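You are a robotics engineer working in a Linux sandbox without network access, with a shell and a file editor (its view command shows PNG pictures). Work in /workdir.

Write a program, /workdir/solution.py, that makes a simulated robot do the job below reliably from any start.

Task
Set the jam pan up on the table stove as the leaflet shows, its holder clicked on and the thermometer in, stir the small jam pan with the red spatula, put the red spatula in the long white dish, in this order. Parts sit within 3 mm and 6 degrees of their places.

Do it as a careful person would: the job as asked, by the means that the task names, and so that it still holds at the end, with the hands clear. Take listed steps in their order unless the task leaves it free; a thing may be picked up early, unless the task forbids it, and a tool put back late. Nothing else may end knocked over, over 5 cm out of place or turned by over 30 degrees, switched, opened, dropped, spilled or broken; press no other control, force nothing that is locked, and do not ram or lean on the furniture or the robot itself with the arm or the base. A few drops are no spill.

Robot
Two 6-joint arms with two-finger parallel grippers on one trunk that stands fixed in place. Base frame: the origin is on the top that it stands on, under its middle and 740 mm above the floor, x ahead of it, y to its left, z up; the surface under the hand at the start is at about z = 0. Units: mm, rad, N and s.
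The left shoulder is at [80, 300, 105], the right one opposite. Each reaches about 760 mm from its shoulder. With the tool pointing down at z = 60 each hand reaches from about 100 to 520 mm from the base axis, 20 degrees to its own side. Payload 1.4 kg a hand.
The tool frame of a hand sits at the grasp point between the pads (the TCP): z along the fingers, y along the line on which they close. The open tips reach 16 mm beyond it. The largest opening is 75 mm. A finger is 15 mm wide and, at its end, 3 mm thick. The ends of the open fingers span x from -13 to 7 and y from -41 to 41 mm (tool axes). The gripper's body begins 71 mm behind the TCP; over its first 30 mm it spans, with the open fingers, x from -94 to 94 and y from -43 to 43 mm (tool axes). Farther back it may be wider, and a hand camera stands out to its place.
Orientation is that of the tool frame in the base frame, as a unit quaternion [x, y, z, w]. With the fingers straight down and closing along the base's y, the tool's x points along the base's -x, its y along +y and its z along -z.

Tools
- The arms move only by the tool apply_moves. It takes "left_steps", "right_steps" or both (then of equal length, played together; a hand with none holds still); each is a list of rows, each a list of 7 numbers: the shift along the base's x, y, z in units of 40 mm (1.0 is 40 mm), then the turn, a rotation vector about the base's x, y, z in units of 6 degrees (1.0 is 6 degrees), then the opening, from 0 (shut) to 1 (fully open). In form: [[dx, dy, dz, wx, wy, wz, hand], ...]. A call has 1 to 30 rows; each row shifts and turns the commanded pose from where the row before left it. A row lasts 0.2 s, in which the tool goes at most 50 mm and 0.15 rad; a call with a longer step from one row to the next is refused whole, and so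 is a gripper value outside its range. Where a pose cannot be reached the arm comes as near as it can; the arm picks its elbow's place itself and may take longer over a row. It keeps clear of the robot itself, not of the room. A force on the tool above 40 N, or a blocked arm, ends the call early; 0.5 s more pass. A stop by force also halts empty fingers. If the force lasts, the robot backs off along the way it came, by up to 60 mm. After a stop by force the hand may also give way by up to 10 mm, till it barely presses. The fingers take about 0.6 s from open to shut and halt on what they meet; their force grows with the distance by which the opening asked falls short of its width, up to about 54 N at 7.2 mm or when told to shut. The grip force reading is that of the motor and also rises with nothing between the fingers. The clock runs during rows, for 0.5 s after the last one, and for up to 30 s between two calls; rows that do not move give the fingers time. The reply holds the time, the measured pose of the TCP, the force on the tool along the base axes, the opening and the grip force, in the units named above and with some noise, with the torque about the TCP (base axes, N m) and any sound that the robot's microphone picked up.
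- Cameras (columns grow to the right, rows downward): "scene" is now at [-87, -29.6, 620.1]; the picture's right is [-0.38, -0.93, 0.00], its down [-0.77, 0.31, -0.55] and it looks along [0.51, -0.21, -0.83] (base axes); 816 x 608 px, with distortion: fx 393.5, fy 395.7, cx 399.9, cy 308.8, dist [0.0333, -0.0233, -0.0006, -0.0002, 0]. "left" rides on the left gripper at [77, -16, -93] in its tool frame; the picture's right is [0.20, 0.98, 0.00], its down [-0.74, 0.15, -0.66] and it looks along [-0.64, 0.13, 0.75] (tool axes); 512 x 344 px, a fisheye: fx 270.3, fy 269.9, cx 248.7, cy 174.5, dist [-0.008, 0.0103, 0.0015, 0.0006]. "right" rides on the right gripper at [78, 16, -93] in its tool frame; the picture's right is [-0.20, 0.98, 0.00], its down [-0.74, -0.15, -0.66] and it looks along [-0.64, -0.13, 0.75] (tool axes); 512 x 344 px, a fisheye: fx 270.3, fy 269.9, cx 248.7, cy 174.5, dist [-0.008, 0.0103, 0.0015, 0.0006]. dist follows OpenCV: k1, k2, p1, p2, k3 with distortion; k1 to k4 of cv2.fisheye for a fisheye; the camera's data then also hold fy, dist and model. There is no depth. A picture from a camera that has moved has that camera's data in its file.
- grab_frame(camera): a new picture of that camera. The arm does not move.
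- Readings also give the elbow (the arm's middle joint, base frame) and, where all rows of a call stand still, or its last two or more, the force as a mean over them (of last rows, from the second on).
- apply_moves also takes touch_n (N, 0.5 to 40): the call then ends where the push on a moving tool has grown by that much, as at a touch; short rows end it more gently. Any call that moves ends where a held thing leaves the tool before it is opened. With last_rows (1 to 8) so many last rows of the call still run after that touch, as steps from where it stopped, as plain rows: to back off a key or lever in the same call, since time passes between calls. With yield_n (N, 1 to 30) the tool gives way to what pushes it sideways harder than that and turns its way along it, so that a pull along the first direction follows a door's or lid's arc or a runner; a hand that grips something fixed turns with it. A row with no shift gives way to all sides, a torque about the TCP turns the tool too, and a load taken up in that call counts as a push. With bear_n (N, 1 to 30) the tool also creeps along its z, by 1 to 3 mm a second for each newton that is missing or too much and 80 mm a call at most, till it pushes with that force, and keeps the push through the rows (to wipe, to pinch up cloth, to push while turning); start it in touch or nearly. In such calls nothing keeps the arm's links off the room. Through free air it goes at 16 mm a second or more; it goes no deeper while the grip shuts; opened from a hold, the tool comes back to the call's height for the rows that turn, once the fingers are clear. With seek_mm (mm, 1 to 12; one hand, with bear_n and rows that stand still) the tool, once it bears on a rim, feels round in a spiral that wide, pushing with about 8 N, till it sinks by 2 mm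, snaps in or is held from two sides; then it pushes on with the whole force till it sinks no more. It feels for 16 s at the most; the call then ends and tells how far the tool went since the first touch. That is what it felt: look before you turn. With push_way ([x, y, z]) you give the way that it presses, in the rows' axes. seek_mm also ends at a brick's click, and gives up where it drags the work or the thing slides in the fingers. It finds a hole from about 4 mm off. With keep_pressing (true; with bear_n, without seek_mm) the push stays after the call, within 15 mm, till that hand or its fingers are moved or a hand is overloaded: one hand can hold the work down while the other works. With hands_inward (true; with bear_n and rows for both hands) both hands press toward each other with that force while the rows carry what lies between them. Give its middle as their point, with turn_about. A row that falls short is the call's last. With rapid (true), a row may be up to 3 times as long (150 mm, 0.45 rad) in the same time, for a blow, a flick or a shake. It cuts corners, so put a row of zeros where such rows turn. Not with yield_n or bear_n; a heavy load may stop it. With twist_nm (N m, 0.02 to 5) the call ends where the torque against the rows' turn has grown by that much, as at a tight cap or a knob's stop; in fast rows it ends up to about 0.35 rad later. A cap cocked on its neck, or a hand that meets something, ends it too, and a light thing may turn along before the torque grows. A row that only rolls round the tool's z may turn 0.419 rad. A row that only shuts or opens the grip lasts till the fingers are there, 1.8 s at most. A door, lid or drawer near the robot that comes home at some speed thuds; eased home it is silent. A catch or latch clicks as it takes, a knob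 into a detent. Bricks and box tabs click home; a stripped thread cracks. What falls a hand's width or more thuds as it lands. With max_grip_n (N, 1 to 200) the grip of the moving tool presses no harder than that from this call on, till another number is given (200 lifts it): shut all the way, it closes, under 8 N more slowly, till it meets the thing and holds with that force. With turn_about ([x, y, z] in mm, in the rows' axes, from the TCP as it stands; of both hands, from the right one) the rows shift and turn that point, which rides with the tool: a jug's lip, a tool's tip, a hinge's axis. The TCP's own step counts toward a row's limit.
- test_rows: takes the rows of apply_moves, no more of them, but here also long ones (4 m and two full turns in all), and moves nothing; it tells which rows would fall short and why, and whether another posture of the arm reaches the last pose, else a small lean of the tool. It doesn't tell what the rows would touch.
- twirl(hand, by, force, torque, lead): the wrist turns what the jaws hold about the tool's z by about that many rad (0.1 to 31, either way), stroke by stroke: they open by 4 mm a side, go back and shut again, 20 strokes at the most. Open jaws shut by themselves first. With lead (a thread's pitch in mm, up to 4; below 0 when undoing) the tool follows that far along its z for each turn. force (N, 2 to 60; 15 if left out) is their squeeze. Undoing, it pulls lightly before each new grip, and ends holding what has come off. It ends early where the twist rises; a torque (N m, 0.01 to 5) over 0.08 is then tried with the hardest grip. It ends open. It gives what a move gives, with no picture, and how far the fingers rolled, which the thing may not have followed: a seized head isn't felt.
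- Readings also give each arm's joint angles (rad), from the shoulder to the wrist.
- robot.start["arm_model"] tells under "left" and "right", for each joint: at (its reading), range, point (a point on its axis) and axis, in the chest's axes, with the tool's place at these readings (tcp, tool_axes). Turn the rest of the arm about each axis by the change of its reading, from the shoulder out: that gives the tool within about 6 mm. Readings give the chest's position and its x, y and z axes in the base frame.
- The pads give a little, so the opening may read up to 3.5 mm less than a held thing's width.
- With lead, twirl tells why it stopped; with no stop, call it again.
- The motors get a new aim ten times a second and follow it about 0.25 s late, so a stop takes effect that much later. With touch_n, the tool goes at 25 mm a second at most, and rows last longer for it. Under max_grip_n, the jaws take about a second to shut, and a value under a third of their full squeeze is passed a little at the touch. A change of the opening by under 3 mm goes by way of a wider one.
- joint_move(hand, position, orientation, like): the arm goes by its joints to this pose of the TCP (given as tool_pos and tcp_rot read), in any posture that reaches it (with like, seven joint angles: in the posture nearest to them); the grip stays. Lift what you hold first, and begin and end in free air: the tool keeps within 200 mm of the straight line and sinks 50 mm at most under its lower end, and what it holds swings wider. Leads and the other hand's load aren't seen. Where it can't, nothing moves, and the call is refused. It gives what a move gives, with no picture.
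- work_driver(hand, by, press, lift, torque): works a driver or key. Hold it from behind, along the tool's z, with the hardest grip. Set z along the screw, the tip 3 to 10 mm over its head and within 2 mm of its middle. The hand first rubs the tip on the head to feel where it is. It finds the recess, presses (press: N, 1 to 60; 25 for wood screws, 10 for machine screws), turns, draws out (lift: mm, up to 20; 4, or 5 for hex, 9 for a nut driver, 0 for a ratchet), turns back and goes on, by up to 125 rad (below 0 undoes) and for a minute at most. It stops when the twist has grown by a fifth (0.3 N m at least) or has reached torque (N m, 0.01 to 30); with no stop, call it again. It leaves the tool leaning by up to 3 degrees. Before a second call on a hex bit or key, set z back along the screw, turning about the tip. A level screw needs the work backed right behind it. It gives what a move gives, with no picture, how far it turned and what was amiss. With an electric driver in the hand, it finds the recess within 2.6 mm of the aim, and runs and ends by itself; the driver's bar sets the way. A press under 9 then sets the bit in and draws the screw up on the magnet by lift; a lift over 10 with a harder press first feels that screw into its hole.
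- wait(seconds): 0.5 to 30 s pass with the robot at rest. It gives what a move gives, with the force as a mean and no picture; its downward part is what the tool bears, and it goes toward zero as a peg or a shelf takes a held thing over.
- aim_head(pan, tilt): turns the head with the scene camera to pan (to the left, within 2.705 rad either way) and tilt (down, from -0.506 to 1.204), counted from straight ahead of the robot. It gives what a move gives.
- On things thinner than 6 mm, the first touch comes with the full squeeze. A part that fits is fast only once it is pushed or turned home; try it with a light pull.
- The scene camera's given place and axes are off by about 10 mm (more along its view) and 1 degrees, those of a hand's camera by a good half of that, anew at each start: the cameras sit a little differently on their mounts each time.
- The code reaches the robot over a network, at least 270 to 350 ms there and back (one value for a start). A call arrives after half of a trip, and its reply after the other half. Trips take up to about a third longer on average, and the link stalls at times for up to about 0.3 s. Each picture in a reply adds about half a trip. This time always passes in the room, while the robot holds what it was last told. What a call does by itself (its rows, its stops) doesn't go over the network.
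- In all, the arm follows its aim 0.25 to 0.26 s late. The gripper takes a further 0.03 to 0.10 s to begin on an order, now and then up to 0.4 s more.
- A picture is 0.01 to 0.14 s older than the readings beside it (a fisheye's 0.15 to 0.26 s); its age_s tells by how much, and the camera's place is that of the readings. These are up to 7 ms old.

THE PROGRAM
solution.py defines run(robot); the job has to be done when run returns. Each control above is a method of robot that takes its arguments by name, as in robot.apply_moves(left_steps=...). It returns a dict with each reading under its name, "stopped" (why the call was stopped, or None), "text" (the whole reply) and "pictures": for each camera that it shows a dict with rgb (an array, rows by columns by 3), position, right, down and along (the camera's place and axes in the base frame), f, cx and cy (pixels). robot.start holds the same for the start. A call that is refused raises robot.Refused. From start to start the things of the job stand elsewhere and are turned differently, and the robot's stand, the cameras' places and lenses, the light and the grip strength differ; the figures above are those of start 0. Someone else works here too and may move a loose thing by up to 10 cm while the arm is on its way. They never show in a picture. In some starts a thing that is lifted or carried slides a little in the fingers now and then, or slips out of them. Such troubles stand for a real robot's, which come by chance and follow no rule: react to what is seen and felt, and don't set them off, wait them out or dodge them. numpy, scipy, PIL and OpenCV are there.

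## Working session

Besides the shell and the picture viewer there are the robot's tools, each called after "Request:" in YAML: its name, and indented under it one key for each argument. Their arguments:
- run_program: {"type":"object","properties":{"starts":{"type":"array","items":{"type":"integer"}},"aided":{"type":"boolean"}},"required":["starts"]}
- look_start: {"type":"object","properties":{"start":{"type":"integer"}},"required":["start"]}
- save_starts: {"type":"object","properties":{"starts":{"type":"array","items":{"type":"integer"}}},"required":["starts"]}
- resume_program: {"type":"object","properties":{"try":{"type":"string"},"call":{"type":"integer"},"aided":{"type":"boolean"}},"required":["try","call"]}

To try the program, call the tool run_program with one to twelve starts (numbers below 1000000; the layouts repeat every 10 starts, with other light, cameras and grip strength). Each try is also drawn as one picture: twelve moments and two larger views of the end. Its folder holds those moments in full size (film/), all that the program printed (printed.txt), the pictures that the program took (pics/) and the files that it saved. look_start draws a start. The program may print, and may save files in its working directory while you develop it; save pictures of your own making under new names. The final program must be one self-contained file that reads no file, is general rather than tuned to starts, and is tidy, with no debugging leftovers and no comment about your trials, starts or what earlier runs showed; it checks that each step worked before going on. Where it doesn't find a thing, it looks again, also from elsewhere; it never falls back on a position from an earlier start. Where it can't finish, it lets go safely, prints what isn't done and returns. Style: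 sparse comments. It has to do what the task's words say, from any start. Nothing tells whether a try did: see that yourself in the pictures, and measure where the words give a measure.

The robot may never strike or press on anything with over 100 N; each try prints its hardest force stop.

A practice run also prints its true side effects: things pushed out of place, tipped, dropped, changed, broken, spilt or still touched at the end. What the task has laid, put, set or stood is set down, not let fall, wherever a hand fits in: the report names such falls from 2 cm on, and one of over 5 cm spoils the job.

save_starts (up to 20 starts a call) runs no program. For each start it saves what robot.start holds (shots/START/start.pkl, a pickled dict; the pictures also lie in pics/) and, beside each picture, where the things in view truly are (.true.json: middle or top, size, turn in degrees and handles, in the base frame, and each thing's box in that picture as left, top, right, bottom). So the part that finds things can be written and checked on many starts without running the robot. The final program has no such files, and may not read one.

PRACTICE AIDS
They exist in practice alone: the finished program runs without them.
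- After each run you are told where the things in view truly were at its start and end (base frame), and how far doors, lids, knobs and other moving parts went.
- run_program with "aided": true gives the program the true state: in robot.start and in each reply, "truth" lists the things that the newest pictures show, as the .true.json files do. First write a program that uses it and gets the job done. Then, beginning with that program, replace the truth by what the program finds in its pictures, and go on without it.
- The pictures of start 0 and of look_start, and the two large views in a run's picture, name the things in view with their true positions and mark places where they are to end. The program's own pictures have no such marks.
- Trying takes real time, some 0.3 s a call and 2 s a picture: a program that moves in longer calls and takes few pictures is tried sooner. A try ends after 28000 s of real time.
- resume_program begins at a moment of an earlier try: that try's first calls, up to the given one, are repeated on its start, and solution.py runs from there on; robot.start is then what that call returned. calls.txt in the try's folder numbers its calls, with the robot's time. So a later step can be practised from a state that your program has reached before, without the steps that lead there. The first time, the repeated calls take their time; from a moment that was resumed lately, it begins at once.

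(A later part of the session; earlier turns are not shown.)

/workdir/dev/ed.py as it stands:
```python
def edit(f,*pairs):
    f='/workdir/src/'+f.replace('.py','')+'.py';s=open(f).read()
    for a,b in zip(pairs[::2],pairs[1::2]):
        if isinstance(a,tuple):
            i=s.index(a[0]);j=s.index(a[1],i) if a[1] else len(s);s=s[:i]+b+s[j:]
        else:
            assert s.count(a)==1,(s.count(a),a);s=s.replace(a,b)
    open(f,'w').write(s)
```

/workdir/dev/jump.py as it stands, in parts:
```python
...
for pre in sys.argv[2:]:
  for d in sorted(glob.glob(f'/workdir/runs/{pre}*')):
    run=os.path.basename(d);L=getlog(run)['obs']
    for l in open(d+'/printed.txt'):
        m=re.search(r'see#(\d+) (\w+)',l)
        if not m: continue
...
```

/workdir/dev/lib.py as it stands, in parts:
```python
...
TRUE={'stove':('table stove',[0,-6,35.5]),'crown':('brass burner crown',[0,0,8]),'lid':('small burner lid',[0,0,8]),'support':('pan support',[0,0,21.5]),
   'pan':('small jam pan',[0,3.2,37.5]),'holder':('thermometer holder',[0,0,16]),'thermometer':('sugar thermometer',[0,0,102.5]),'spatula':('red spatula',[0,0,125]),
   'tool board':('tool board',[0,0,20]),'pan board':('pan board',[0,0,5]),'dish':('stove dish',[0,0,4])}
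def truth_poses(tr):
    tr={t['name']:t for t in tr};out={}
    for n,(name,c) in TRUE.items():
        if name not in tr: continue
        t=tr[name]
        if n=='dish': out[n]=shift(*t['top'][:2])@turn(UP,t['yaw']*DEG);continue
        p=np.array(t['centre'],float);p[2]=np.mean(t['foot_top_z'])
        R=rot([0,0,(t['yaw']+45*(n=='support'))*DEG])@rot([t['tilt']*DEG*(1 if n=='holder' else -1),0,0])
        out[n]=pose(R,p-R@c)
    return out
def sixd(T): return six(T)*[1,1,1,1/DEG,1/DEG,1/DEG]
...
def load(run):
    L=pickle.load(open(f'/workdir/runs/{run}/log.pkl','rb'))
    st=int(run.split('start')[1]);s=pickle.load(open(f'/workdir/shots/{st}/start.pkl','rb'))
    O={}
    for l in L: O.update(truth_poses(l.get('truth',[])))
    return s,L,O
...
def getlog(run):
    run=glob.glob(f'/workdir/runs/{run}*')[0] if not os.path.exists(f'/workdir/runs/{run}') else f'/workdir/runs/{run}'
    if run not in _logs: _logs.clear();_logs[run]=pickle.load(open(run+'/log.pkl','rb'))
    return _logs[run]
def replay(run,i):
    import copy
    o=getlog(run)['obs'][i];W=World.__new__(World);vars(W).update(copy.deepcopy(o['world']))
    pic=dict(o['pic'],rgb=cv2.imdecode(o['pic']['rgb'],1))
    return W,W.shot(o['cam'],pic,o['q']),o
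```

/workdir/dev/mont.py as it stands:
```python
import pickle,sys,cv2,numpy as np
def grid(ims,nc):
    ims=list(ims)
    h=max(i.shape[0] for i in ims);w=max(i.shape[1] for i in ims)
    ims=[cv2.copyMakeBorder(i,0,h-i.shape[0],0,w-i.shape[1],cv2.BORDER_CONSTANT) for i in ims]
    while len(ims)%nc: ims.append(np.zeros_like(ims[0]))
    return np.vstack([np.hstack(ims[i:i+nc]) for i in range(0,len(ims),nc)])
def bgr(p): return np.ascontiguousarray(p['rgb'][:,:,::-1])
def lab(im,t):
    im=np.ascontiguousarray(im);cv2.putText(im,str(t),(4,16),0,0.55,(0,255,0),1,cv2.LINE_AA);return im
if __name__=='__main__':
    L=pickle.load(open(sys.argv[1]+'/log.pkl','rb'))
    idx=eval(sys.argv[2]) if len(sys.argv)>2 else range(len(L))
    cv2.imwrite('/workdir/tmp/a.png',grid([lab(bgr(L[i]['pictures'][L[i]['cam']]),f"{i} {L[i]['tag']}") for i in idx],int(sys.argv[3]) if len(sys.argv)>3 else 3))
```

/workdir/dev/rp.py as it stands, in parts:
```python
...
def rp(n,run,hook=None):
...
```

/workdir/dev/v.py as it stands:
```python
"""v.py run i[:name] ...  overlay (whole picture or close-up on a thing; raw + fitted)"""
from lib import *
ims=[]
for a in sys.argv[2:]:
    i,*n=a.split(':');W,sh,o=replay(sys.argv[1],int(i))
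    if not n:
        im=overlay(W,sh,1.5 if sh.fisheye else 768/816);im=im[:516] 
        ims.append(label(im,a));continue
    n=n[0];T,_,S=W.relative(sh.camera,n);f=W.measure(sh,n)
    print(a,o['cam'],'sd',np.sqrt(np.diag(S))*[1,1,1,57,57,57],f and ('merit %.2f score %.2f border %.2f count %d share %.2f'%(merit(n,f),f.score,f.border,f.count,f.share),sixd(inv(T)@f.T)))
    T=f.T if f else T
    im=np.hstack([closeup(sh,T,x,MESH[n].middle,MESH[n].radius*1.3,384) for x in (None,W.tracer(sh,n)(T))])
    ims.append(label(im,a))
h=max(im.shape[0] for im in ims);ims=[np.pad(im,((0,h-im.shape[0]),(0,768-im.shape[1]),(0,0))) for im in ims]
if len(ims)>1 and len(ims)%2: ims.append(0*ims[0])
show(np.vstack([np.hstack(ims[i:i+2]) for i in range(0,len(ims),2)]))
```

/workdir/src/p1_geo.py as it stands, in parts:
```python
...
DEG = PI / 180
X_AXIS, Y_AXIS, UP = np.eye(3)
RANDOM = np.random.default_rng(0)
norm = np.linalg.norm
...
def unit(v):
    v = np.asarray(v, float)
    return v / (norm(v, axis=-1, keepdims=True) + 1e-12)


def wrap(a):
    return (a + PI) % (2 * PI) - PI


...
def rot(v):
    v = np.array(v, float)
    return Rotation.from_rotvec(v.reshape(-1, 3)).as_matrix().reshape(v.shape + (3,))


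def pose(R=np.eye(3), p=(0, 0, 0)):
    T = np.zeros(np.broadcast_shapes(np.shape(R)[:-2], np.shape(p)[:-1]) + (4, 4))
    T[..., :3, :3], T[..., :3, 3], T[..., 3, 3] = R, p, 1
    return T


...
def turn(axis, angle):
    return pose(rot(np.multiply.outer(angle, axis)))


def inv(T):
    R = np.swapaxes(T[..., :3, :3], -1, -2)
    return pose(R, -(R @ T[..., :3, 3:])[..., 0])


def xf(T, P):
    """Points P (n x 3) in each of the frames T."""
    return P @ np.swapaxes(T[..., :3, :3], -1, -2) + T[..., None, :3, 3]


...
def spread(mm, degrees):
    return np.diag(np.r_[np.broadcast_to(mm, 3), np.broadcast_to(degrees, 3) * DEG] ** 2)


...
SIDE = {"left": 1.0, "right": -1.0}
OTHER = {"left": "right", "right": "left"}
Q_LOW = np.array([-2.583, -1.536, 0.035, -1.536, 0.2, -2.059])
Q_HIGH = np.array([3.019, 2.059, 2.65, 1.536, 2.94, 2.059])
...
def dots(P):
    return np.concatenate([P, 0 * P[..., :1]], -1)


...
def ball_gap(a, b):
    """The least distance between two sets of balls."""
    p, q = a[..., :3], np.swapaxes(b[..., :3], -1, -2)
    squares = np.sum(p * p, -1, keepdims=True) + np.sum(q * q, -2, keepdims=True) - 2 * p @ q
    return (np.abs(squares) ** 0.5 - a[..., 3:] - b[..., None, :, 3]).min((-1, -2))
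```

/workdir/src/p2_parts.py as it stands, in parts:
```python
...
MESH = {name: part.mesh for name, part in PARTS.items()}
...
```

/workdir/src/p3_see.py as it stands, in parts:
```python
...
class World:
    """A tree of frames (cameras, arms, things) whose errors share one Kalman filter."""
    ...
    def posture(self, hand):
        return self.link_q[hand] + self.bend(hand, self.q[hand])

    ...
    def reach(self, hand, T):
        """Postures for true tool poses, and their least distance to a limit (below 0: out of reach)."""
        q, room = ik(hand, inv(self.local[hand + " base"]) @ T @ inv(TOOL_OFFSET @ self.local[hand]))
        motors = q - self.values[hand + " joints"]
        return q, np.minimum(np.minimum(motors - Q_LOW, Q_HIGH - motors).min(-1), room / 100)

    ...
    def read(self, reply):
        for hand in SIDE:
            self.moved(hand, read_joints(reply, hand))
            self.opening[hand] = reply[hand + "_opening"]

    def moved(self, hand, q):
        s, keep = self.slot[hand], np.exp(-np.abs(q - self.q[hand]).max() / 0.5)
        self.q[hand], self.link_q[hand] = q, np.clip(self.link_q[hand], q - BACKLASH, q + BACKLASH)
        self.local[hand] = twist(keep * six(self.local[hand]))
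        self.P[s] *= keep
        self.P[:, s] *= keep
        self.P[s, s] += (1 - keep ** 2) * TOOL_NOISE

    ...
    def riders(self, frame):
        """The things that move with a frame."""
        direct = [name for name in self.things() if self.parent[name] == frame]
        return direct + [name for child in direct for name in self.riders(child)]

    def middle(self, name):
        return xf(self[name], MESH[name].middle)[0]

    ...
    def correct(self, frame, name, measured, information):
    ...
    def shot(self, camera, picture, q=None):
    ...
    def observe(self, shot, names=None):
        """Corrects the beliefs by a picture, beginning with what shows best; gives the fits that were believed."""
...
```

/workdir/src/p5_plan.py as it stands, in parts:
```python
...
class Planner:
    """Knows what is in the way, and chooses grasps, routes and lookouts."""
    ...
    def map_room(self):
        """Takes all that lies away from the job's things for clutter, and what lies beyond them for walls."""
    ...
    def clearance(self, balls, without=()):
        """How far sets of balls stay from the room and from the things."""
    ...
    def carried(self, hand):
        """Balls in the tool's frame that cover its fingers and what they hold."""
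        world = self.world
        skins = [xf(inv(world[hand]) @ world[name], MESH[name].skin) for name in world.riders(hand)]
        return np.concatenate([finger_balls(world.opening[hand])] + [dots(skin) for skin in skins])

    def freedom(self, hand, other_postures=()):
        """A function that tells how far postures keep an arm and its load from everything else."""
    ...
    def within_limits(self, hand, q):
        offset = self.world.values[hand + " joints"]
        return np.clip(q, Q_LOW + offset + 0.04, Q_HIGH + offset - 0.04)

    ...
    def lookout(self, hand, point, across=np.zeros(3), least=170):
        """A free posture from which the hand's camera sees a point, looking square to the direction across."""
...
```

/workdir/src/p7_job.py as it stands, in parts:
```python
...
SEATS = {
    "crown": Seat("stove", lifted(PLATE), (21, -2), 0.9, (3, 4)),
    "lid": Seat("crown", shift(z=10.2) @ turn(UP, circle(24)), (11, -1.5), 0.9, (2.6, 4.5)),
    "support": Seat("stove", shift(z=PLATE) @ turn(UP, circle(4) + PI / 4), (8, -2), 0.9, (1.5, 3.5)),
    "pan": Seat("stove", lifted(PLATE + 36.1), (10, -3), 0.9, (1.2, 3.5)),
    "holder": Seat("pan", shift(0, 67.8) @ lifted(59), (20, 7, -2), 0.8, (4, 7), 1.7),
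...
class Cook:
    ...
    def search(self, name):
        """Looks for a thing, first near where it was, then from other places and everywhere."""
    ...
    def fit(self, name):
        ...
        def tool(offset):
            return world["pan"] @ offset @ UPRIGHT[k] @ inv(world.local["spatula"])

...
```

```bash
cd /workdir/dev; python v.py 018_start10 169:spatula 164:spatula 166:spatula 130:thermometer 132:thermometer 127:thermometer
```

```text
169:spatula right sd [2.83 2.66 2.1  0.63 0.68 1.04] ('merit 0.54 score 0.38 border 0.47 count 208 share 0.65', array([-1.36,  4.38, -0.4 ,  0.56,  0.43, -0.42]))
164:spatula left sd [ 5.97 11.53  2.58  2.83  1.48  1.51] ('merit 0.47 score 0.51 border 0.14 count 145 share 0.31', array([  7.15, -24.41,   0.77,  -5.68,  -1.54,  -0.49]))
166:spatula scene sd [4.78 9.96 2.58 2.51 1.18 1.78] ('merit 0.53 score 0.52 border 0.19 count 180 share 0.89', array([-2.87, 15.43, -1.27,  4.42,  0.54,  0.86]))
130:thermometer left sd [1.99 0.84 2.01 0.38 0.67 0.97] ('merit 0.51 score 0.38 border 0.17 count 170 share 0.42', array([ 2.14,  1.22, -0.57,  0.45, -0.25,  1.72]))
132:thermometer scene sd [9.01 1.63 4.23 0.52 3.51 2.11] ('merit 0.73 score 0.36 border 0.54 count 198 share 0.79', array([-22.24,  -0.61,  -0.91,  -0.82,  -0.74,  -4.1 ]))
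127:thermometer left sd [2.33 1.22 1.42 0.44 0.72 0.61] ('merit 0.37 score 0.35 border 0.08 count 158 share 0.47', array([ 0.47,  0.5 ,  0.17,  0.21, -0.1 ,  0.56]))
```

View /workdir/tmp/a.png

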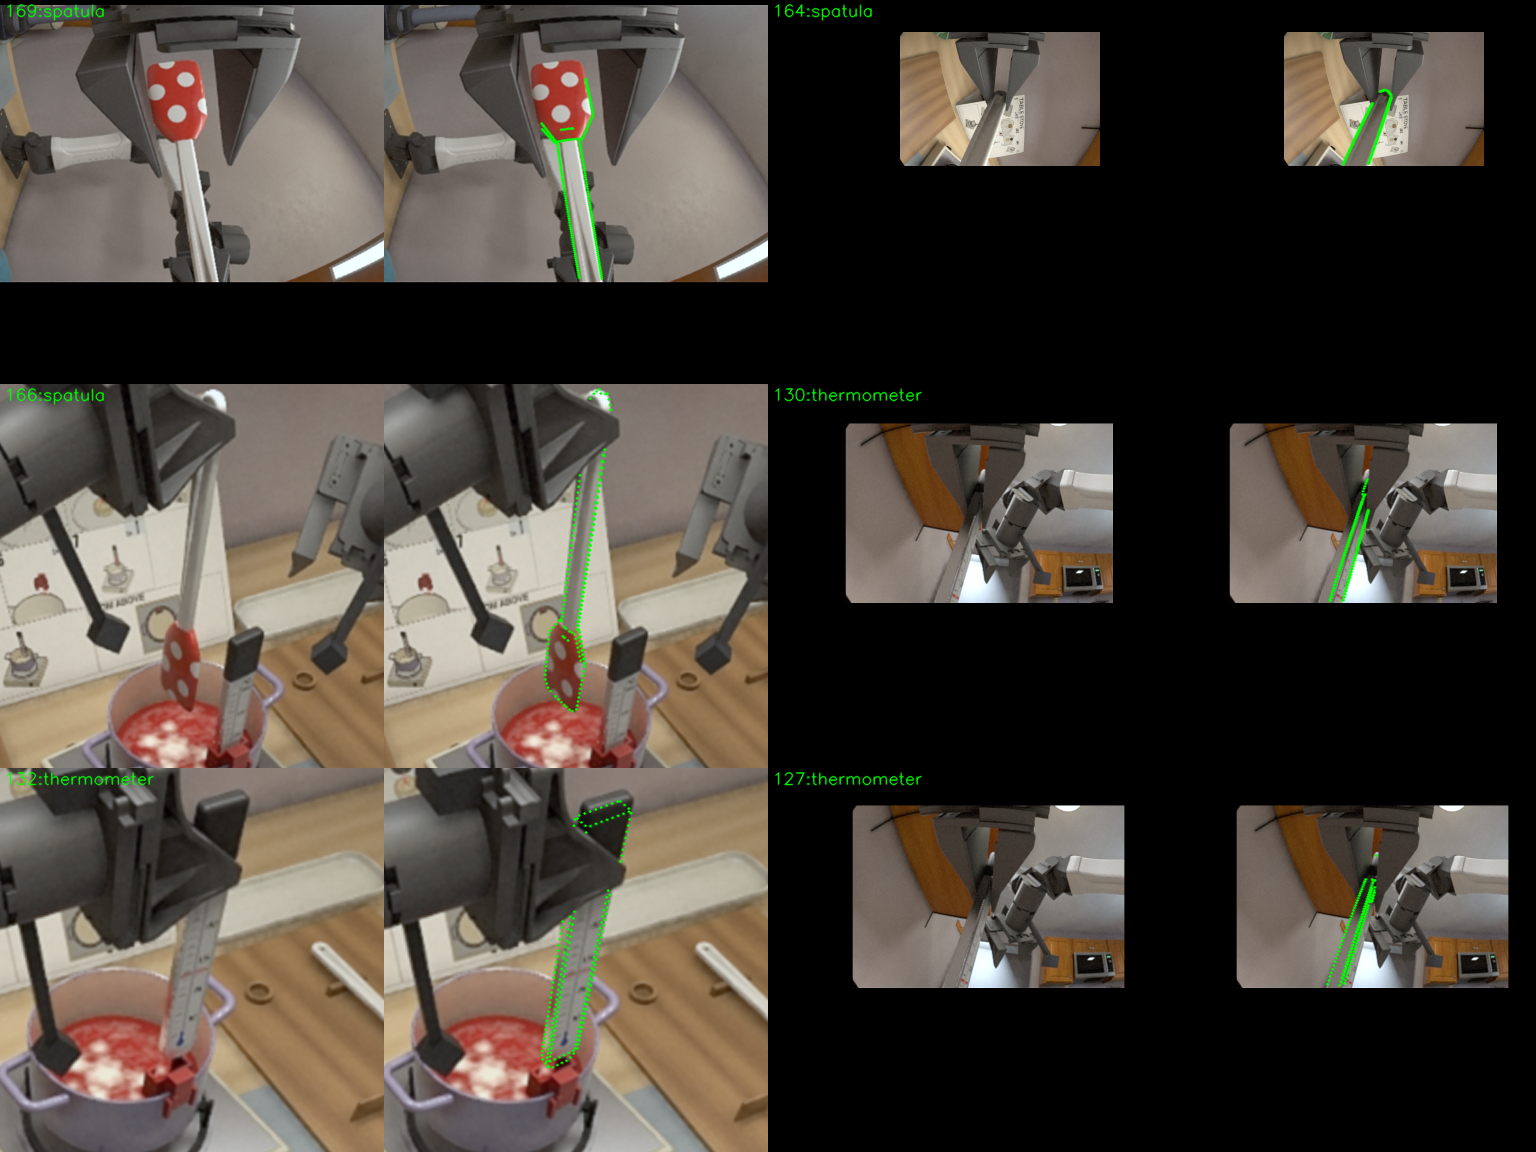

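```bash
cd /workdir/dev; cat > ck.py <<'E'
from lib import *
import re
for pre in sys.argv[1:]:
  for d in sorted(glob.glob(f'/workdir/runs/{pre}*')):
    run=os.path.basename(d);L=getlog(run)['obs'];lines=open(d+'/printed.txt').read().split('\n');last=None;seq=[]
    def tr(i):
        t={t['name']:t for t in L[i]['truth']};A,B=t['thermometer holder'],t['small jam pan']
        dd=rot([0,0,-B['yaw']*DEG])@(np.array(A['centre'])-B['centre'])
        return '%s z%s tilt%d yaw%d'%(dd[:2].round(1),A['foot_top_z'],A['tilt'],wrap((A['yaw']-B['yaw'])*DEG)/DEG)
    for l in lines:
        m=re.search(r'see#(\d+)',l)
        if m:
            i=int(m[1])
            if len(seq)>2 and L[last]['world']['parent']['holder'] in SIDE and sum('go' in s and s.split()[4]=='1' for s in seq)>1 and any('snap' in s or 'click' in s for s in seq):
                W=replay(run,last)[0];h=W.parent['holder'];R=W['pan'][:3,:3]
                print(run,last,h,'op',W.opening[h],'toolz',(W[h][:3,2]@R).round(1),'toolx',(W[h][:3,0]@R).round(1),tr(last),'->',tr(i),'bel',sixd(inv(W['pan']@SEATS['holder'].poses[0])@W['holder']).round(1))
                out=[]
                for s in seq:
                    g=re.search(r'off \[(.*?)\] F \[(.*?)\]',s)
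                    if g and s.split()[4]=='1': o=np.array(g[1].split(),float)@R;F=np.array(g[2].split(),float);out.append('%.0f,%.0f,%.1f/%dN'%(*o,F[2]))
                    elif 'heard' in s: out.append(s.split()[-1])
                print('     ',*out)
            last,seq=i,[]
        else: seq.append(l)
E
python ck.py 016 017 018 | sed 's/  */ /g; s/\[ /[/g; s/\.0//g'
```

```text
Traceback (most recent call last):
  File "/workdir/dev/ck.py", line 14, in <module>
    if len(seq)>2 and L[last]['world']['parent']['holder'] in SIDE and sum('go' in s and s.split()[4]=='1' for s in seq)>1 and any('snap' in s or 'click' in s for s in seq):
                      ~^^^^^^
TypeError: list indices must be integers or slices, not NoneType
```

```bash
cd /workdir/dev; sed -i 's/if len(seq)>2 and/if last and len(seq)>2 and/' ck.py; python ck.py 016 017 018 | sed 's/  */ /g; s/\[ /[/g; s/\.0//g; s/-0,/0,/g'
```

```text
016_start0 107 right op 35.3 toolz [0. -0.4 -0.9] toolx [-0. 0.9 -0.4] [0.1 64. ] z[152, 186] tilt3 yaw0 -> [0.3 64.9] z[151, 183] tilt0 yaw0 bel [0.1 1.4 2.4 -1.4 -0. 0.2]
 snap 0,0,2.4/10N 0,0,0.2/0N
016_start1 96 left op 35.4 toolz [0. 0.7 -0.8] toolx [0. -0.8 -0.7] [-0.7 64.8] z[152, 185] tilt1 yaw0 -> [-0.7 64.8] z[151, 183] tilt0 yaw0 bel [-0.1 2.5 1.3 0.2 -0.1 -0. ]
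 0,-2,2/8N 0,-1,1.1/10N snap 0,0,-1.2/12N 0,1,2.5/0N
016_start4 71 right op 35.3 toolz [-0. 0.5 -0.9] toolx [0. -0.9 -0.5] [-0.1 65.3] z[152, 185] tilt1 yaw0 -> [-0.2 64.6] z[151, 183] tilt0 yaw0 bel [0.2 2.9 1.4 0.2 -0.1 0.1]
 0,-1,1.3/7N 0,-1,1.1/8N 0,0,0.3/10N snap 0,-1,-1.3/12N -1,1,2/0N
017_start2 91 right op 27 toolz [-0.3 -0. -0.9] toolx [0.9 0. -0.3] [0. 64.6] z[154, 186] tilt0 yaw0 -> [0.1 64.5] z[152, 184] tilt1 yaw0 bel [-1.6 0.6 0.9 -0.2 0.4 0. ]
 1,-1,1.9/10N 1,0,0.3/12N 1,0,0.6/9N 1,0,-0.3/14N 0,0,-0.7/11N 1,0,-0.8/17N 1,0,-4/16N 2,0,-3/17N -1,-1,4.3/4N
017_start3 66 right op 27.2 toolz [-0.5 -0. -0.9] toolx [0.9 -0. -0.5] [0.2 65.4] z[152, 185] tilt1 yaw0 -> [-0.8 65.3] z[151, 183] tilt0 yaw0 bel [-0.5 -0.2 -0. -0.3 0. 0.1]
 1,0,1.3/7N 1,0,1.4/4N 1,1,1.1/12N 1,0,0.8/9N snap 1,1,-0.2/14N -1,0,0.9/0N
017_start6 65 right op 35.1 toolz [-0. 0.5 -0.9] toolx [0. -0.9 -0.5] [0.3 64.9] z[152, 185] tilt1 yaw0 -> [0.3 64.9] z[151, 183] tilt0 yaw0 bel [0.6 1.9 0.2 0.5 -0.2 0. ]
 0,0,1.5/6N 0,0,1.1/6N 0,0,1.1/9N snap 0,-1,-0.6/10N 0,1,1.6/1N
017_start7 67 right op 35.2 toolz [-0. -0.3 -0.9] toolx [0. 0.9 -0.3] [0.1 64.8] z[153, 187] tilt5 yaw0 -> [0.1 64.8] z[151, 183] tilt0 yaw0 bel [-0.2 1.7 3.2 -0.4 0. 0. ]
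 snap 0,2,0.9/8N 0,1,-0.2/2N
017_start8 67 right op 27.1 toolz [0.4 -0. -0.9] toolx [-0.9 -0. -0.4] [0.9 65. ] z[152, 185] tilt1 yaw0 -> [0.9 65. ] z[151, 183] tilt0 yaw0 bel [-0. 0.6 1. -0.2 -0.8 0.1]
 -1,-1,2.2/8N snap -1,-1,0.9/12N 0,0,0.1/1N
018_start10 91 right op 35 toolz [-0. -0.3 -0.9] toolx [-0. 0.9 -0.3] [-0.7 64.3] z[152, 185] tilt1 yaw0 -> [-0.7 64.3] z[151, 183] tilt0 yaw0 bel [-0.4 -0.5 1.6 -0.9 0.2 0.2]
 -1,0,2.6/10N snap -1,0,1.9/12N 0,0,0/-1N
018_start12 77 right op 27.1 toolz [-0.4 -0. -0.9] toolx [0.9 0. -0.4] [0.9 64.9] z[152, 185] tilt2 yaw0 -> [1.5 67.1] z[147, 179] tilt2 yaw0 bel [-0.4 -0.5 1.9 -0.5 1.4 0. ]
 0,0,2.7/4N 1,2,0.9/13N 1,2,-0.3/9N 1,2,-0.9/14N 1,2,-1.1/13N 1,2,-1.2/15N 1,4,-3.5/15N 2,7,-5.2/16N -1,0,2.5/5N
018_start12 90 right op 27.1 toolz [-0.4 -0. -0.9] toolx [0.9 0. -0.4] [0. 63.8] z[152, 185] tilt1 yaw0 -> [1.5 67.1] z[145, 179] tilt2 yaw0 bel [0.2 0.4 1.6 0.1 0.9 -0.1]
 1,0,2.2/10N 1,1,2.5/7N 1,1,1.3/15N 1,2,0.3/14N 1,3,-1/15N 1,4,-2/14N -2,0,2.7/3N
018_start12 105 right op 27.1 toolz [-0.4 -0. -0.9] toolx [0.9 0. -0.4] [1. 64.8] z[152, 185] tilt1 yaw0 -> [-0.6 67.7] z[145, 178] tilt2 yaw0 bel [0.3 0. 1.3 -0.2 0.8 -0.2]
 0,1,1.8/10N 0,1,2/7N 1,1,1.3/13N 0,1,0.6/11N 2,3,-1.2/15N 2,3,-1.8/12N 2,7,-7.2/14N -2,-1,4.6/4N
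018_start12 120 right op 27.1 toolz [-0.3 -0. -0.9] toolx [0.9 0. -0.3] [0.1 63.6] z[152, 185] tilt1 yaw0 -> [1.5 61.6] z[148, 184] tilt9 yaw0 bel [-0.1 -0.4 1.9 -0. 0.3 -0.1]
 0,0,2/11N 0,1,1.3/12N 1,2,0.7/15N snap 0,2,-0.2/16N pop -1,0,1.5/3N
018_start15 85 right op 27 toolz [0.5 -0. -0.9] toolx [-0.9 0. -0.5] [-0.8 64.1] z[154, 187] tilt2 yaw0 -> [0.2 64. ] z[151, 183] tilt0 yaw0 bel [-2.4 -0.7 3. -0.3 -0.6 -0.1]
 -1,0,4.8/6N -1,0,2.8/7N -1,0,2.8/8N -1,0,2.6/10N -2,0,2.6/10N -2,0,1.7/11N snap -3,0,0.6/13N 2,1,1.8/2N
018_start16 62 right op 35.1 toolz [-0. 0.6 -0.8] toolx [0. -0.8 -0.6] [0.1 64.8] z[153, 186] tilt3 yaw0 -> [0.1 64.8] z[151, 183] tilt0 yaw0 bel [-0.2 0.7 3.6 0.4 -0.3 -0. ]
 -1,0,4/8N -1,0,2.8/10N -1,0,2.2/10N snap 0,1,0.1/12N 0,2,1.7/2N
018_start17 84 right op 35.3 toolz [0. -0.4 -0.9] toolx [0. 0.9 -0.4] [-0. 64.6] z[152, 185] tilt1 yaw0 -> [-1. 64.8] z[151, 183] tilt0 yaw0 bel [0.1 -0. 1.5 -0.9 -0.1 -0.2]
 0,1,2.9/10N snap 0,0,2.1/10N 0,0,0/2N
018_start19 68 right op 35.3 toolz [-0. 0.5 -0.9] toolx [0. -0.9 -0.5] [-0.9 64.4] z[152, 185] tilt1 yaw0 -> [-0.9 64.4] z[151, 183] tilt0 yaw0 bel [-0.2 0.9 1.4 0.3 -0. 0.1]
 0,0,1.4/6N 0,1,0.1/12N 0,0,-0.2/7N 0,0,-0.2/11N snap -1,0,-1/12N 0,1,2.5/1N
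```

```bash
cd /workdir/dev; cat rp.py
```

```text
"""rp.py name run... : replays the looks of a part's first put; believed minus true offset from its base at the last"""
from lib import *
def rp(n,run,hook=None):
  b=SEATS[n].base;L=getlog(run)['obs']
  I=[i for i,o in enumerate(L) if o['world']['parent'].get(n) in SIDE and b in o.get('names',[]) and n in o['names']]
  if not I: return
  I=[i for k,i in enumerate(I) if i-k==I[0]][:12];W=replay(run,I[0])[0]
  for i in I:
    o=L[i]
    for h in SIDE: W.moved(h,o['world']['q'][h]);W.link_q[h]=o['world']['link_q'][h];W.opening[h]=o['world']['opening'][h]
    W.loosen(n,.15,.15);W.observe(W.shot(o['cam'],dict(o['pic'],rgb=cv2.imdecode(o['pic']['rgb'],1))),o['names'])
  tr={t['name']:t for t in o['truth']};mid=lambda n: xf(W[n],np.array([TRUE[n][1]],float))[0]-tr[TRUE[n][0]]['centre']
  yaw=lambda n: heading(W[n])-tr[TRUE[n][0]]['yaw']*DEG
  return np.r_[(mid(n)-mid(b))@(W[b][:3,:3] if b!='stove' else np.eye(3)),wrap(4*(yaw(n)-yaw(b)))/4/DEG,wrap(yaw(b))/DEG].round(1)
if __name__=='__main__':
  for n in sys.argv[1].split(','): print(n,*[rp(n,r) for r in sys.argv[2:]])
```

```bash
cd /workdir/dev; cat > t.py <<'E'
import lib
from lib import *
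from rp import rp
def believe(self, shot, name, fit):
        ray, bias = MESH[name].middle - inv(fit.T)[:3, 3], spread(0, K[2])
        bias[:3, :3] = K[1] ** 2 * np.outer(ray, ray) + (ray @ ray) * np.diag([.0008,.0008,K[0]])**2
        self.correct(shot.camera, name, fit.T, np.linalg.solve(np.eye(6) + fit.information @ bias, fit.information))
World.believe=believe
def insp(run):
  L=getlog(run)['obs']
  I=[i for i,o in enumerate(L) if o.get('names',[0])[:2]==['pan','stove'] and o['world']['parent']['holder']=='pan' and o['world']['parent']['pan']=='stove'][:2]
  if len(I)<2: return
  W=replay(run,I[0])[0]
  for i in I:
    o=L[i]
    for h in SIDE: W.moved(h,o['world']['q'][h]);W.link_q[h]=o['world']['link_q'][h];W.opening[h]=o['world']['opening'][h]
    W.observe(W.shot(o['cam'],dict(o['pic'],rgb=cv2.imdecode(o['pic']['rgb'],1))),o['names'])
  W.correct('stove','pan',SEATS['pan'].poses[0],np.diag([0,0,5,1e5,1e5,0]))
  tr={t['name']:t for t in o['truth']};mid=lambda n: xf(W[n],np.array([TRUE[n][1]],float))[0]-tr[TRUE[n][0]]['centre']
  return (mid('pan')-mid('stove'))[:2]
runs=[os.path.basename(d) for d in sorted(glob.glob('/workdir/runs/01[678]_*'))]
Ks=eval(sys.argv[1]);R={k:[] for k in Ks}
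for r in runs:
    for K in Ks: R[K].append((insp(r),rp('holder',r) if r[2]=='8' else None))
for K in Ks:
    a=np.array([x[0] for x in R[K] if x[0] is not None]);b=np.array([x[1][:3] for x in R[K] if x[1] is not None])
    print(K,'pan rms',np.sqrt((a**2).mean(0)),norm(a,axis=1).round(1),'holder',np.sqrt((b**2).mean(0)))
E
(python t.py "[(.0008,.013,.15),(.003,.013,.15)]" & python t.py "[(.006,.013,.15),(.004,.02,.4)]"; wait)
```

```text
(0.0008, 0.013, 0.15) pan rms [0.75 1.07] [0.9 0.1 2.  0.7 1.7 0.6 2.3 0.7 1.9 0.1 1.6 1.3 0.6] holder [0.7  0.7  0.75]
(0.003, 0.013, 0.15) pan rms [0.81 1.1 ] [0.9 0.1 2.2 0.7 1.6 0.6 2.6 0.7 2.  0.1 1.5 1.3 0.4] holder [0.71 0.77 0.72]
(0.006, 0.013, 0.15) pan rms [0.83 1.12] [0.9 0.2 2.2 0.6 1.5 0.6 2.9 0.6 2.  0.2 1.5 1.3 0.5] holder [0.73 0.8  0.84]
(0.004, 0.02, 0.4) pan rms [0.81 1.14] [0.9 0.2 2.1 0.7 1.5 0.6 2.9 0.6 2.  0.1 1.5 1.3 0.4] holder [0.74 0.76 0.82]
```

```bash
cd /workdir/dev; sed -i '/^runs=/,$d; s/^World.believe=believe//' t.py; sed -i "s/  return (mid('pan')-mid('stove'))\[:2\]/  R=W['stove'][:3,:3];e=mid('pan')-mid('stove');return I,e[:2].round(1),(e@R)[:2].round(1),'sup',((mid('support')-mid('stove')))[:2].round(1),'cams',[(replay(run,i)[1].T[:3,3]-W['pan'][:3,3]).round() for i in I]/" t.py; cat >> t.py <<'E'
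for d in sorted(glob.glob('/workdir/runs/01[678]_*')):
    r=os.path.basename(d);x=insp(r)
    if x: print(r,*x)
E
cp t.py insp.py; python t.py | sed 's/array//g; s/  */ /g'
```

```text
016_start0 [109, 110] [ 0.8 -0.4] [-0.5 -0.7] sup [-0. -0.8] cams [([-399., 220., 502.]), ([-97., 548., 153.])]
016_start1 [98, 99] [0.1 0.1] [-0.1 -0.1] sup [-0.9 0. ] cams [([-351., -22., 524.]), ([ 17., 197., 185.])]
016_start4 [73, 74] [-1.9 0.6] [-1.1 -1.7] sup [-1.8 1.5] cams [([-490., 208., 531.]), ([-53., 283., 144.])]
017_start3 [68, 69] [-0.5 -0.4] [0.4 0.5] sup [-1. -0.7] cams [([ 35., 282., 45.]), ([-271., 103., 18.])]
017_start6 [67, 68] [-0.8 -1.5] [ 1.4 -1. ] sup [-0.4 -0.5] cams [([-326., -108., 80.]), ([-179., -211., 52.])]
017_start7 [69, 70] [ 0.3 -0.5] [-0.5 -0.3] sup [ 0.6 -0.7] cams [([-248., -117., 24.]), ([-227., -182., 41.])]
017_start8 [69, 70] [-0.9 2.1] [-0.3 2.3] sup [0.3 0.4] cams [([-155., 108., 214.]), ([-123., 23., 233.])]
018_start10 [94, 95] [-0.3 -0.6] [-0.5 0.4] sup [-0.6 0. ] cams [([-121., -43., 194.]), ([-391., 220., 527.])]
018_start12 [123, 124] [0.6 1.8] [-0.3 -1.9] sup [0. 1.3] cams [([-144., -68., 213.]), ([-393., 253., 533.])]
018_start15 [88, 89] [-0.1 -0.1] [-0.1 0.1] sup [-0.1 -0.3] cams [([-253., 123., 33.]), ([-345., -49., 543.])]
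018_start16 [65, 66] [-0.8 -1.3] [ 1.2 -1. ] sup [ 0.2 -0.3] cams [([-296., -107., 62.]), ([-215., -186., 51.])]
018_start17 [87, 88] [-0.3 -1.3] [-1.2 0.5] sup [ 0.2 -0.8] cams [([-255., -125., 30.]), ([-194., -196., 14.])]
018_start19 [71, 72] [-0.6 0.5] [-0.4 -0.6] sup [ 0.9 -0.8] cams [([-234., -156., 48.]), ([-240., -145., 42.])]
```

```bash
cd /workdir; awk '$1>=215 && $1<=320' runs/018_start10/printed.txt | grep -E "PLAN|grip|steer|see#1(0[5-9]|2[7-9]|[3-5])" | sed 's/  */ /g; s/ stove.*//; s/ pan .*//' | cut -c1-90
```

```text
215 362 PLAN thermometer ('take', 'right', np.int64(19))
219 375 steer 2 calls [-0.7 -0.5 -0.3 -0.2 -0.1 0.1]
225 384 steer 6 calls [-0.7 -0.7 1.1 -0.2 -0.1 -0.1]
226 387 grip right (0, 25) 27.6 27.1
228 389 PLAN thermometer ('pass', 'right', np.int64(316))
234 406 steer 2 calls [-0.5 -1.1 0.7 -0.9 0.4 -0.4]
239 415 see#105 left therm 0.60/0.55 d1.2
241 417 see#106 left therm 0.56/0.55 d0.5
241 417 steer 7 calls [-0.1 -0.3 0.2 0. 0. -0.1]
242 420 grip left (0, 25) 11.5 21.7
243 422 grip right (47.3,) 47.2 0.1
245 424 see#107 left therm 0.72/0.49 d7.8
245 424 PLAN thermometer ('finish', 'left', np.int64(1))
249 436 see#108 scene therm 0.82/0.78 d7.4 holde 0.81/0.90 d0.2
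250 436 see#109 left therm -- holde --
267 456 steer 11 calls [ 0.8 -0.5 0.8 0.5 -0.2 0.1]
278 470 steer 6 calls [ 0.1 0.1 -0.5 -0.1 -0.4 -0. ]
280 474 see#127 left holde -- therm 0.65/0.44 d11.1
281 474 see#128 right holde -- therm --
282 474 see#129 scene holde 0.88/0.66 d0.0 therm 0.64/0.79 d13.3
286 482 see#130 left holde -- therm 0.64/0.45 d24.7
287 482 see#131 right holde -- therm --
288 482 see#132 scene holde 0.90/0.79 d0.0 therm 0.72/0.79 d25.4
290 486 see#133 left holde -- therm 0.63/0.43 d3.0
291 486 see#134 right holde -- therm --
292 486 see#135 scene holde 0.87/0.81 d0.0 therm 0.91/0.74 d3.6
295 492 see#136 left holde -- therm 0.82/0.44 d0.9
296 492 see#137 right holde -- therm --
297 492 see#138 scene holde 0.89/0.78 d0.0 therm 0.90/0.57 d1.2
297 492 steer 14 calls [ 0.2 -0.2 0.5 -0.5 -0.4 0.2]
299 496 see#139 left holde -- therm 0.79/0.45 d0.6
300 496 see#140 right holde -- therm --
301 496 see#141 scene holde 0.91/0.73 d0.0 therm 0.97/0.56 d0.7
305 504 see#142 left holde -- therm 0.80/0.45 d0.3
306 504 see#143 right holde -- therm --
307 504 see#144 scene holde 0.86/0.77 d0.0 therm 0.89/0.58 d0.7
307 504 steer 5 calls [-1.9 -1.1 -0.1 -0.1 -0.1 0.2]
309 507 see#145 left holde -- therm 0.75/0.45 d0.2
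310 507 see#146 right holde -- therm --
311 507 see#147 scene holde 0.99/0.67 d0.0 therm 0.97/0.52 d0.2
313 512 see#148 left holde -- therm 0.68/0.45 d0.2
314 512 see#149 right holde -- therm --
315 512 see#150 scene holde 1.06/0.45 d0.1 therm 1.16/0.26 d0.5
316 516 grip left (31.2,) 31.1 0.1
318 518 see#151 left therm 0.82/0.53 d1.2 holde --
319 518 see#152 right therm -- holde --
320 518 see#153 scene therm 0.91/0.61 d1.0 holde 0.98/0.66 d0.1
320 518 PLAN spatula ('take', 'right', np.int64(16))
```

```bash
cd /workdir; awk '$1>=246 && $1<=290' runs/018_start10/printed.txt | grep -E "go |see#1(1[0-9])" | sed 's/  */ /g; s/ stove.*//; s/ op .*//' | cut -c1-90; cd dev; python v.py 018_start10 110 112 128 129
```

```text
246 430 go r 17 [ 192. -444. 213.] off [-3. -0.8 1.1] F [-1. 2. -5.]
247 434 go l 10 [ 251. -262. 356.] off [ 1.6 -0.7 -5.2] F [-3. 6. 0.]
248 436 go r 6 [ 216. -523. 284.] off [ 4.3 -1.1 -0.4] F [-3. 3. -4.]
251 436 see#110 right therm -- holde --
252 436 see#111 scene therm 0.68/0.78 d0.6 holde 0.83/0.89 d0.1
253 442 go r 5 [ 218. -524. 366.] off [-2.3 -0.6 0.1] F [-1. -2. -4.]
254 442 see#112 left therm -- holde --
255 442 see#113 right therm -- holde --
256 442 see#114 scene therm 0.76/0.77 d0.4 holde 0.82/0.86 d0.1
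257 446 go l 4 [ 251. -264. 344.] off [ 0.1 -1.8 -5.6] F [ 3. -6. 3.]
258 448 go l 5 [ 251. -263. 343.] off [ 0.8 -1. -6.8] F [-3. 7. 0.]
259 450 go l 5 [ 250. -261. 349.] off [-0.4 1. -0.7] F [-3. 6. 0.]
260 450 see#115 left holde -- therm 0.44/0.47 d0.5
261 450 see#116 right holde -- therm --
262 450 see#117 scene holde 0.81/0.82 d0.1 therm 0.85/0.77 d1.0
263 454 go l 5 [ 250. -262. 350.] off [-0.8 0.6 -0.1] F [-2. 7. -0.]
264 456 go l 5 [ 251. -262. 350.] off [0.6 0.9 0.8] F [-3. 6. 0.]
265 456 see#118 left holde -- therm 0.42/0.47 d0.1
266 456 see#119 right holde -- therm --
268 461 go l 5 [ 250. -262. 338.] off [-0.1 0.9 10.3] F [ 2. -6. 3.]
272 464 go l 2 [ 251. -263. 350.] off [ 0.4 -1.5 0.6] F [-3. 6. 0.]
273 466 go l 2 [ 251. -260. 353.] off [-0.9 -0.3 2.9] F [-1. 1. -0.]
274 468 go l 5 [ 255. -262. 348.] off [ 2.6 -1.7 -2.2] F [-4. 5. -0.]
275 470 go l 5 [ 252. -261. 350.] off [-0.4 -1. -0.2] F [-4. 7. 2.]
279 474 go l 5 [ 251. -258. 339.] off [-1.3 1.7 11.8] F [ 2. -4. 3.]
283 478 go l 2 [ 251. -257. 348.] off [-0.3 0.2 0.1] F [-3. 6. 1.]
284 480 go l 3 [ 256. -267. 347.] off [ 1.3 0.7 -0.4] F [-2. 6. 0.]
285 482 go l 5 [ 254. -268. 348.] off [-0.5 -0.4 0.2] F [-2. 7. 1.]
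289 486 go l 3 [ 254. -269. 356.] off [-0.3 -0.2 1.4] F [-3. 7. -0.]
```

View /workdir/tmp/a.png

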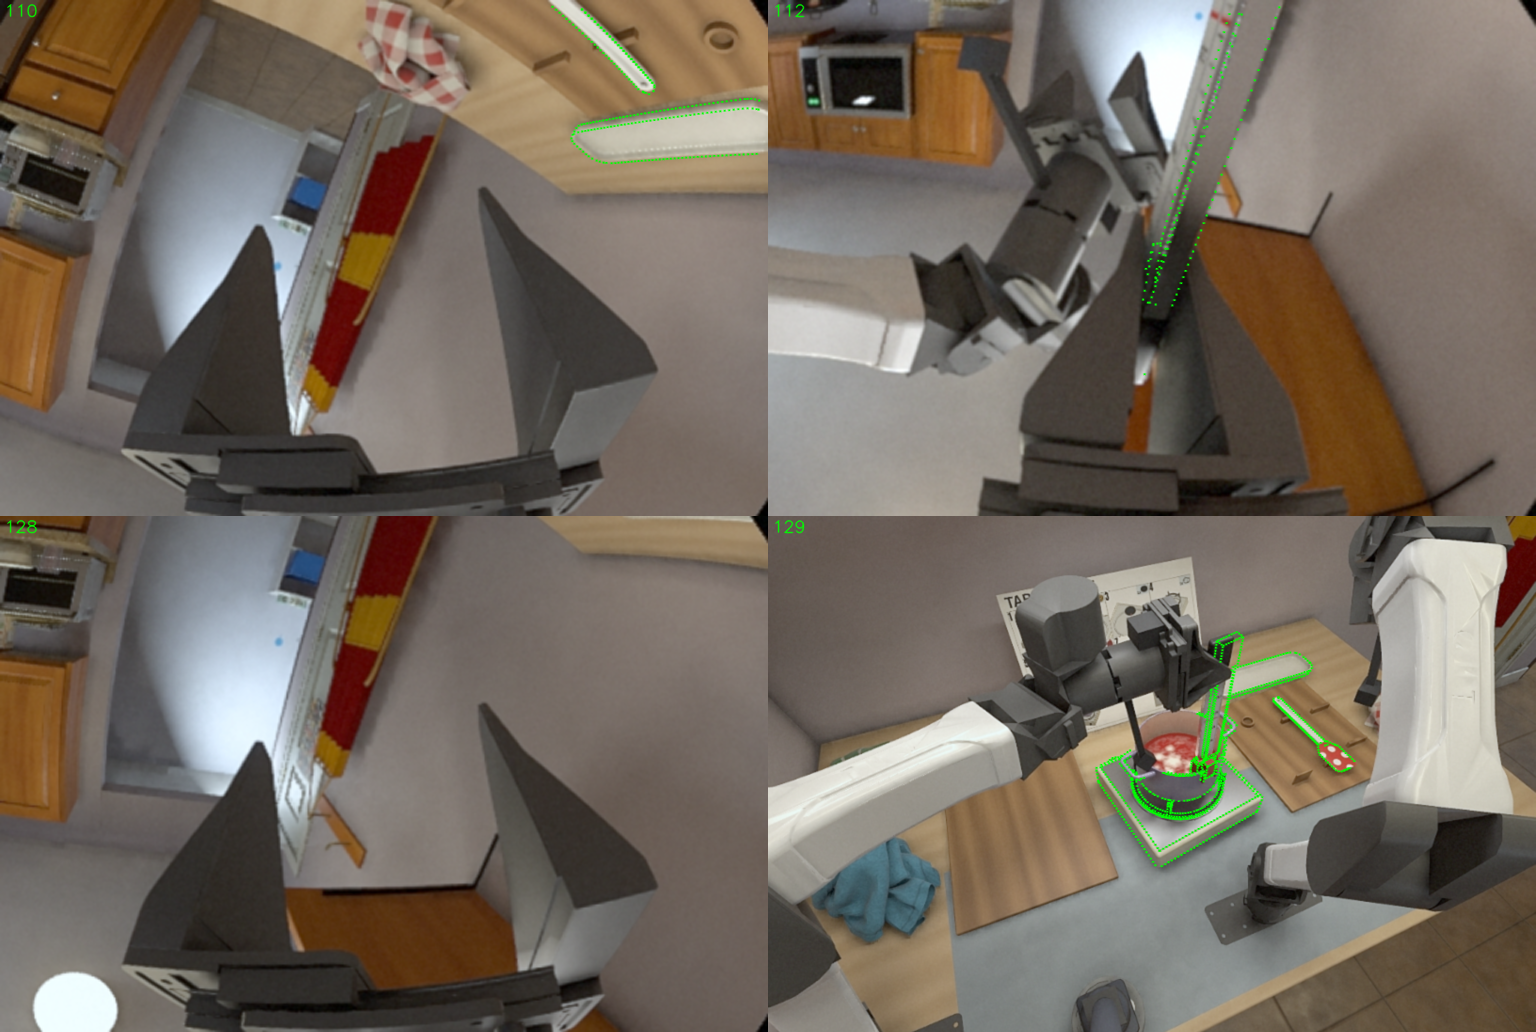

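```bash
cd /workdir/dev; cat >> lib.py <<'E'
def planner_at(run,i):
    W=replay(run,i)[0];P=Planner(W);st=pickle.load(open(glob.glob(f'/workdir/runs/{run}/state_crown.pkl')[0],'rb'));vars(P).update(st[1]);P.map_room();return W,P
E
cat > t.py <<'E'
from lib import *
W,P=planner_at('018_start10',110);self=P;world=W;hand='right';other='left';count=8000;least=170
point=W.middle('holder')+25*UP
rays = unit(RANDOM.normal(size=(count, 3)) * [1, 1, 0.4] - 0.8 * UP)
distance = least + 500 * RANDOM.random(count) ** 2
right = unit(np.cross(RANDOM.normal(size=(count, 3)) + 2 * UP, rays))
cameras = pose(np.stack([right, np.cross(rays, right), rays], -1), point - distance[:, None] * rays)
q, margin = world.reach(hand, cameras @ turn(X_AXIS, -0.22) @ inv(world.local[hand + " camera"]))
k=np.flatnonzero(margin>.1);print(len(k))
gaps, screen = self.freedom(hand), world.balls(other, world.posture(other))
sight = dots(np.linspace(point - 60 * rays[k], cameras[k, :3, 3], 12, axis=1))
a,b,g=ball_gap(sight, screen) - 15, self.clearance(sight, [*world.riders(other), "thermometer"]),gaps(q[k])
print((a>5).sum(),(b>5).sum(),(g>30).sum(),(g>15).sum(),((g>15)&(a>5)).sum())
balls=W.balls(hand,q[k],P.carried(hand))
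for j in np.argsort(-g)[:10]: print((cameras[k[j],:3,3]-point).round(),(q[k[j]]/DEG).round(),a[j].round(),b[j].round(),g[j].round(),P.clearance(balls[j:j+1,3:]).round(),ball_gap(balls[j:j+1,13:],balls[j:j+1,:8]).round())
E
python t.py
```

```text
77
77 77 0 0 0
[-170.   -3.   36.] [-40. -49. 124.  72.  42. -11.] 99.0 49.0 7.0 [13.] [34.]
[-151.  -69.   41.] [-22. -42. 115.  74.  54. -40.] 117.0 49.0 -1.0 [6.] [57.]
[-152.  -72.   62.] [ 62. -48. 122.  76. 134. -20.] 113.0 50.0 -2.0 [14.] [51.]
[-154.  -63.   48.] [-30. -35. 112.  81.  47. -39.] 114.0 50.0 -3.0 [25.] [48.]
[-165.  -18.   37.] [ 37. -48. 119.  67. 117.   2.] 103.0 49.0 -4.0 [9.] [45.]
[-156.   17.   70.] [-33. -44. 119.  73.  52.   9.] 86.0 51.0 -6.0 [11.] [65.]
[-178.  -51.   68.] [-12. -43. 109.  79.  68. -27.] 107.0 51.0 -7.0 [-7.] [52.]
[-164.  -26.   45.] [ 30. -47. 117.  68. 109.  -4.] 104.0 50.0 -9.0 [-1.] [50.]
[-173.  -22.   80.] [ -8. -39. 107.  79.  73. -10.] 97.0 53.0 -9.0 [3.] [53.]
[-133.  -96.   51.] [-19. -37. 111.  79.  55. -56.] 122.0 49.0 -10.0 [12.] [84.]
```

```bash
cd /workdir/dev; cat > e.py <<'E'
from ed import edit
edit('p5_plan',
('    def lookout(','        gaps, screen = self.freedom'),
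'''    def lookout(self, hand, point, across=np.zeros(3), least=170):
        """A free posture from which the hand's camera sees a point, looking square to the direction across."""
        world, other = self.world, OTHER[hand]
        q = self.within_limits(hand, RANDOM.uniform(Q_LOW, Q_HIGH, (120000, 6)) * [0.65, 1, 1, 1, 1, 1])
        cameras = world.tool(hand, q) @ world.local[hand + " camera"]
        distance, rays = norm(point - cameras[:, :3, 3], axis=1), unit(point - cameras[:, :3, 3])
        aside = norm((np.einsum("ni,nij->nj", rays, cameras[:, :3, :3]) - [0, -0.27, 0.96]) / [0.5, 0.17, 0.5], axis=1)
        costs = (distance / 100 + 0.3 * norm(q - world.posture(hand), axis=1) + 6 * (rays @ across) ** 2
                 + 4 * (rays[:, 2] + 0.6) ** 2 + aside ** 2)
        best = np.flatnonzero((aside < 1) & (distance > least) & (rays[:, 2] < 0))
        best = best[np.argsort(costs[best])]
''',
'free = (gaps(q[k]) > 30) & (clear > 5)','free = (gaps(q[k]) > 24) & (clear > 5)')
E
python e.py; cat > t.py <<'E'
from lib import *
for run,i,hand in (('018_start10',110,'right'),('018_start10',95,'right'),('018_start10',95,'left'),('018_start12',124,'right'),('018_start17',88,'right'),('018_start17',88,'left'),('018_start19',72,'right')):
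    W,P=planner_at(run,i);point=W.middle('holder')+25*UP if i==110 else W.middle('pan')+15*UP;ac=np.zeros(3);out=[]
    for _ in range(2):
        t=time.time();q=P.lookout(hand,point,ac,170 if i==110 else 270);C=W.tool(hand,q)@W.local[hand+' camera'];ac=unit((point-C[:3,3])*[1,1,0])
        out+=[(C[:3,3]-point).round(),unit(xf(inv(C),point)[0])[:2].round(1)]
    print(run,hand,*out,'%.1fs'%(time.time()-t))
E
python t.py
```

```text
018_start10 right [-122. -175.   95.] [ 0.2 -0.2] [-229.   39.   68.] [-0.3 -0.2] 0.1s
018_start10 right [-233.  110.  132.] [-0.  -0.3] [-140. -141.  196.] [ 0.3 -0.2] 0.1s
018_start10 left [-119.  242.  107.] [ 0.1 -0.2] [116. 215. 200.] [-0.3 -0.2] 0.1s
018_start12 right [-193. -173.  117.] [ 0.2 -0.2] [-150.  -98.  256.] [ 0.4 -0.2] 0.1s
018_start17 right [-193. -129.  154.] [-0.2 -0.2] [-143.  175.  261.] [-0.3 -0.2] 0.1s
018_start17 left [-273.   91.  130.] [ 0.2 -0.3] [ 25. 197. 204.] [ 0.2 -0.3] 0.1s
018_start19 right [-272.   29.  116.] [ 0.1 -0.3] [ -17. -127.  255.] [ 0.3 -0.2] 0.1s
```

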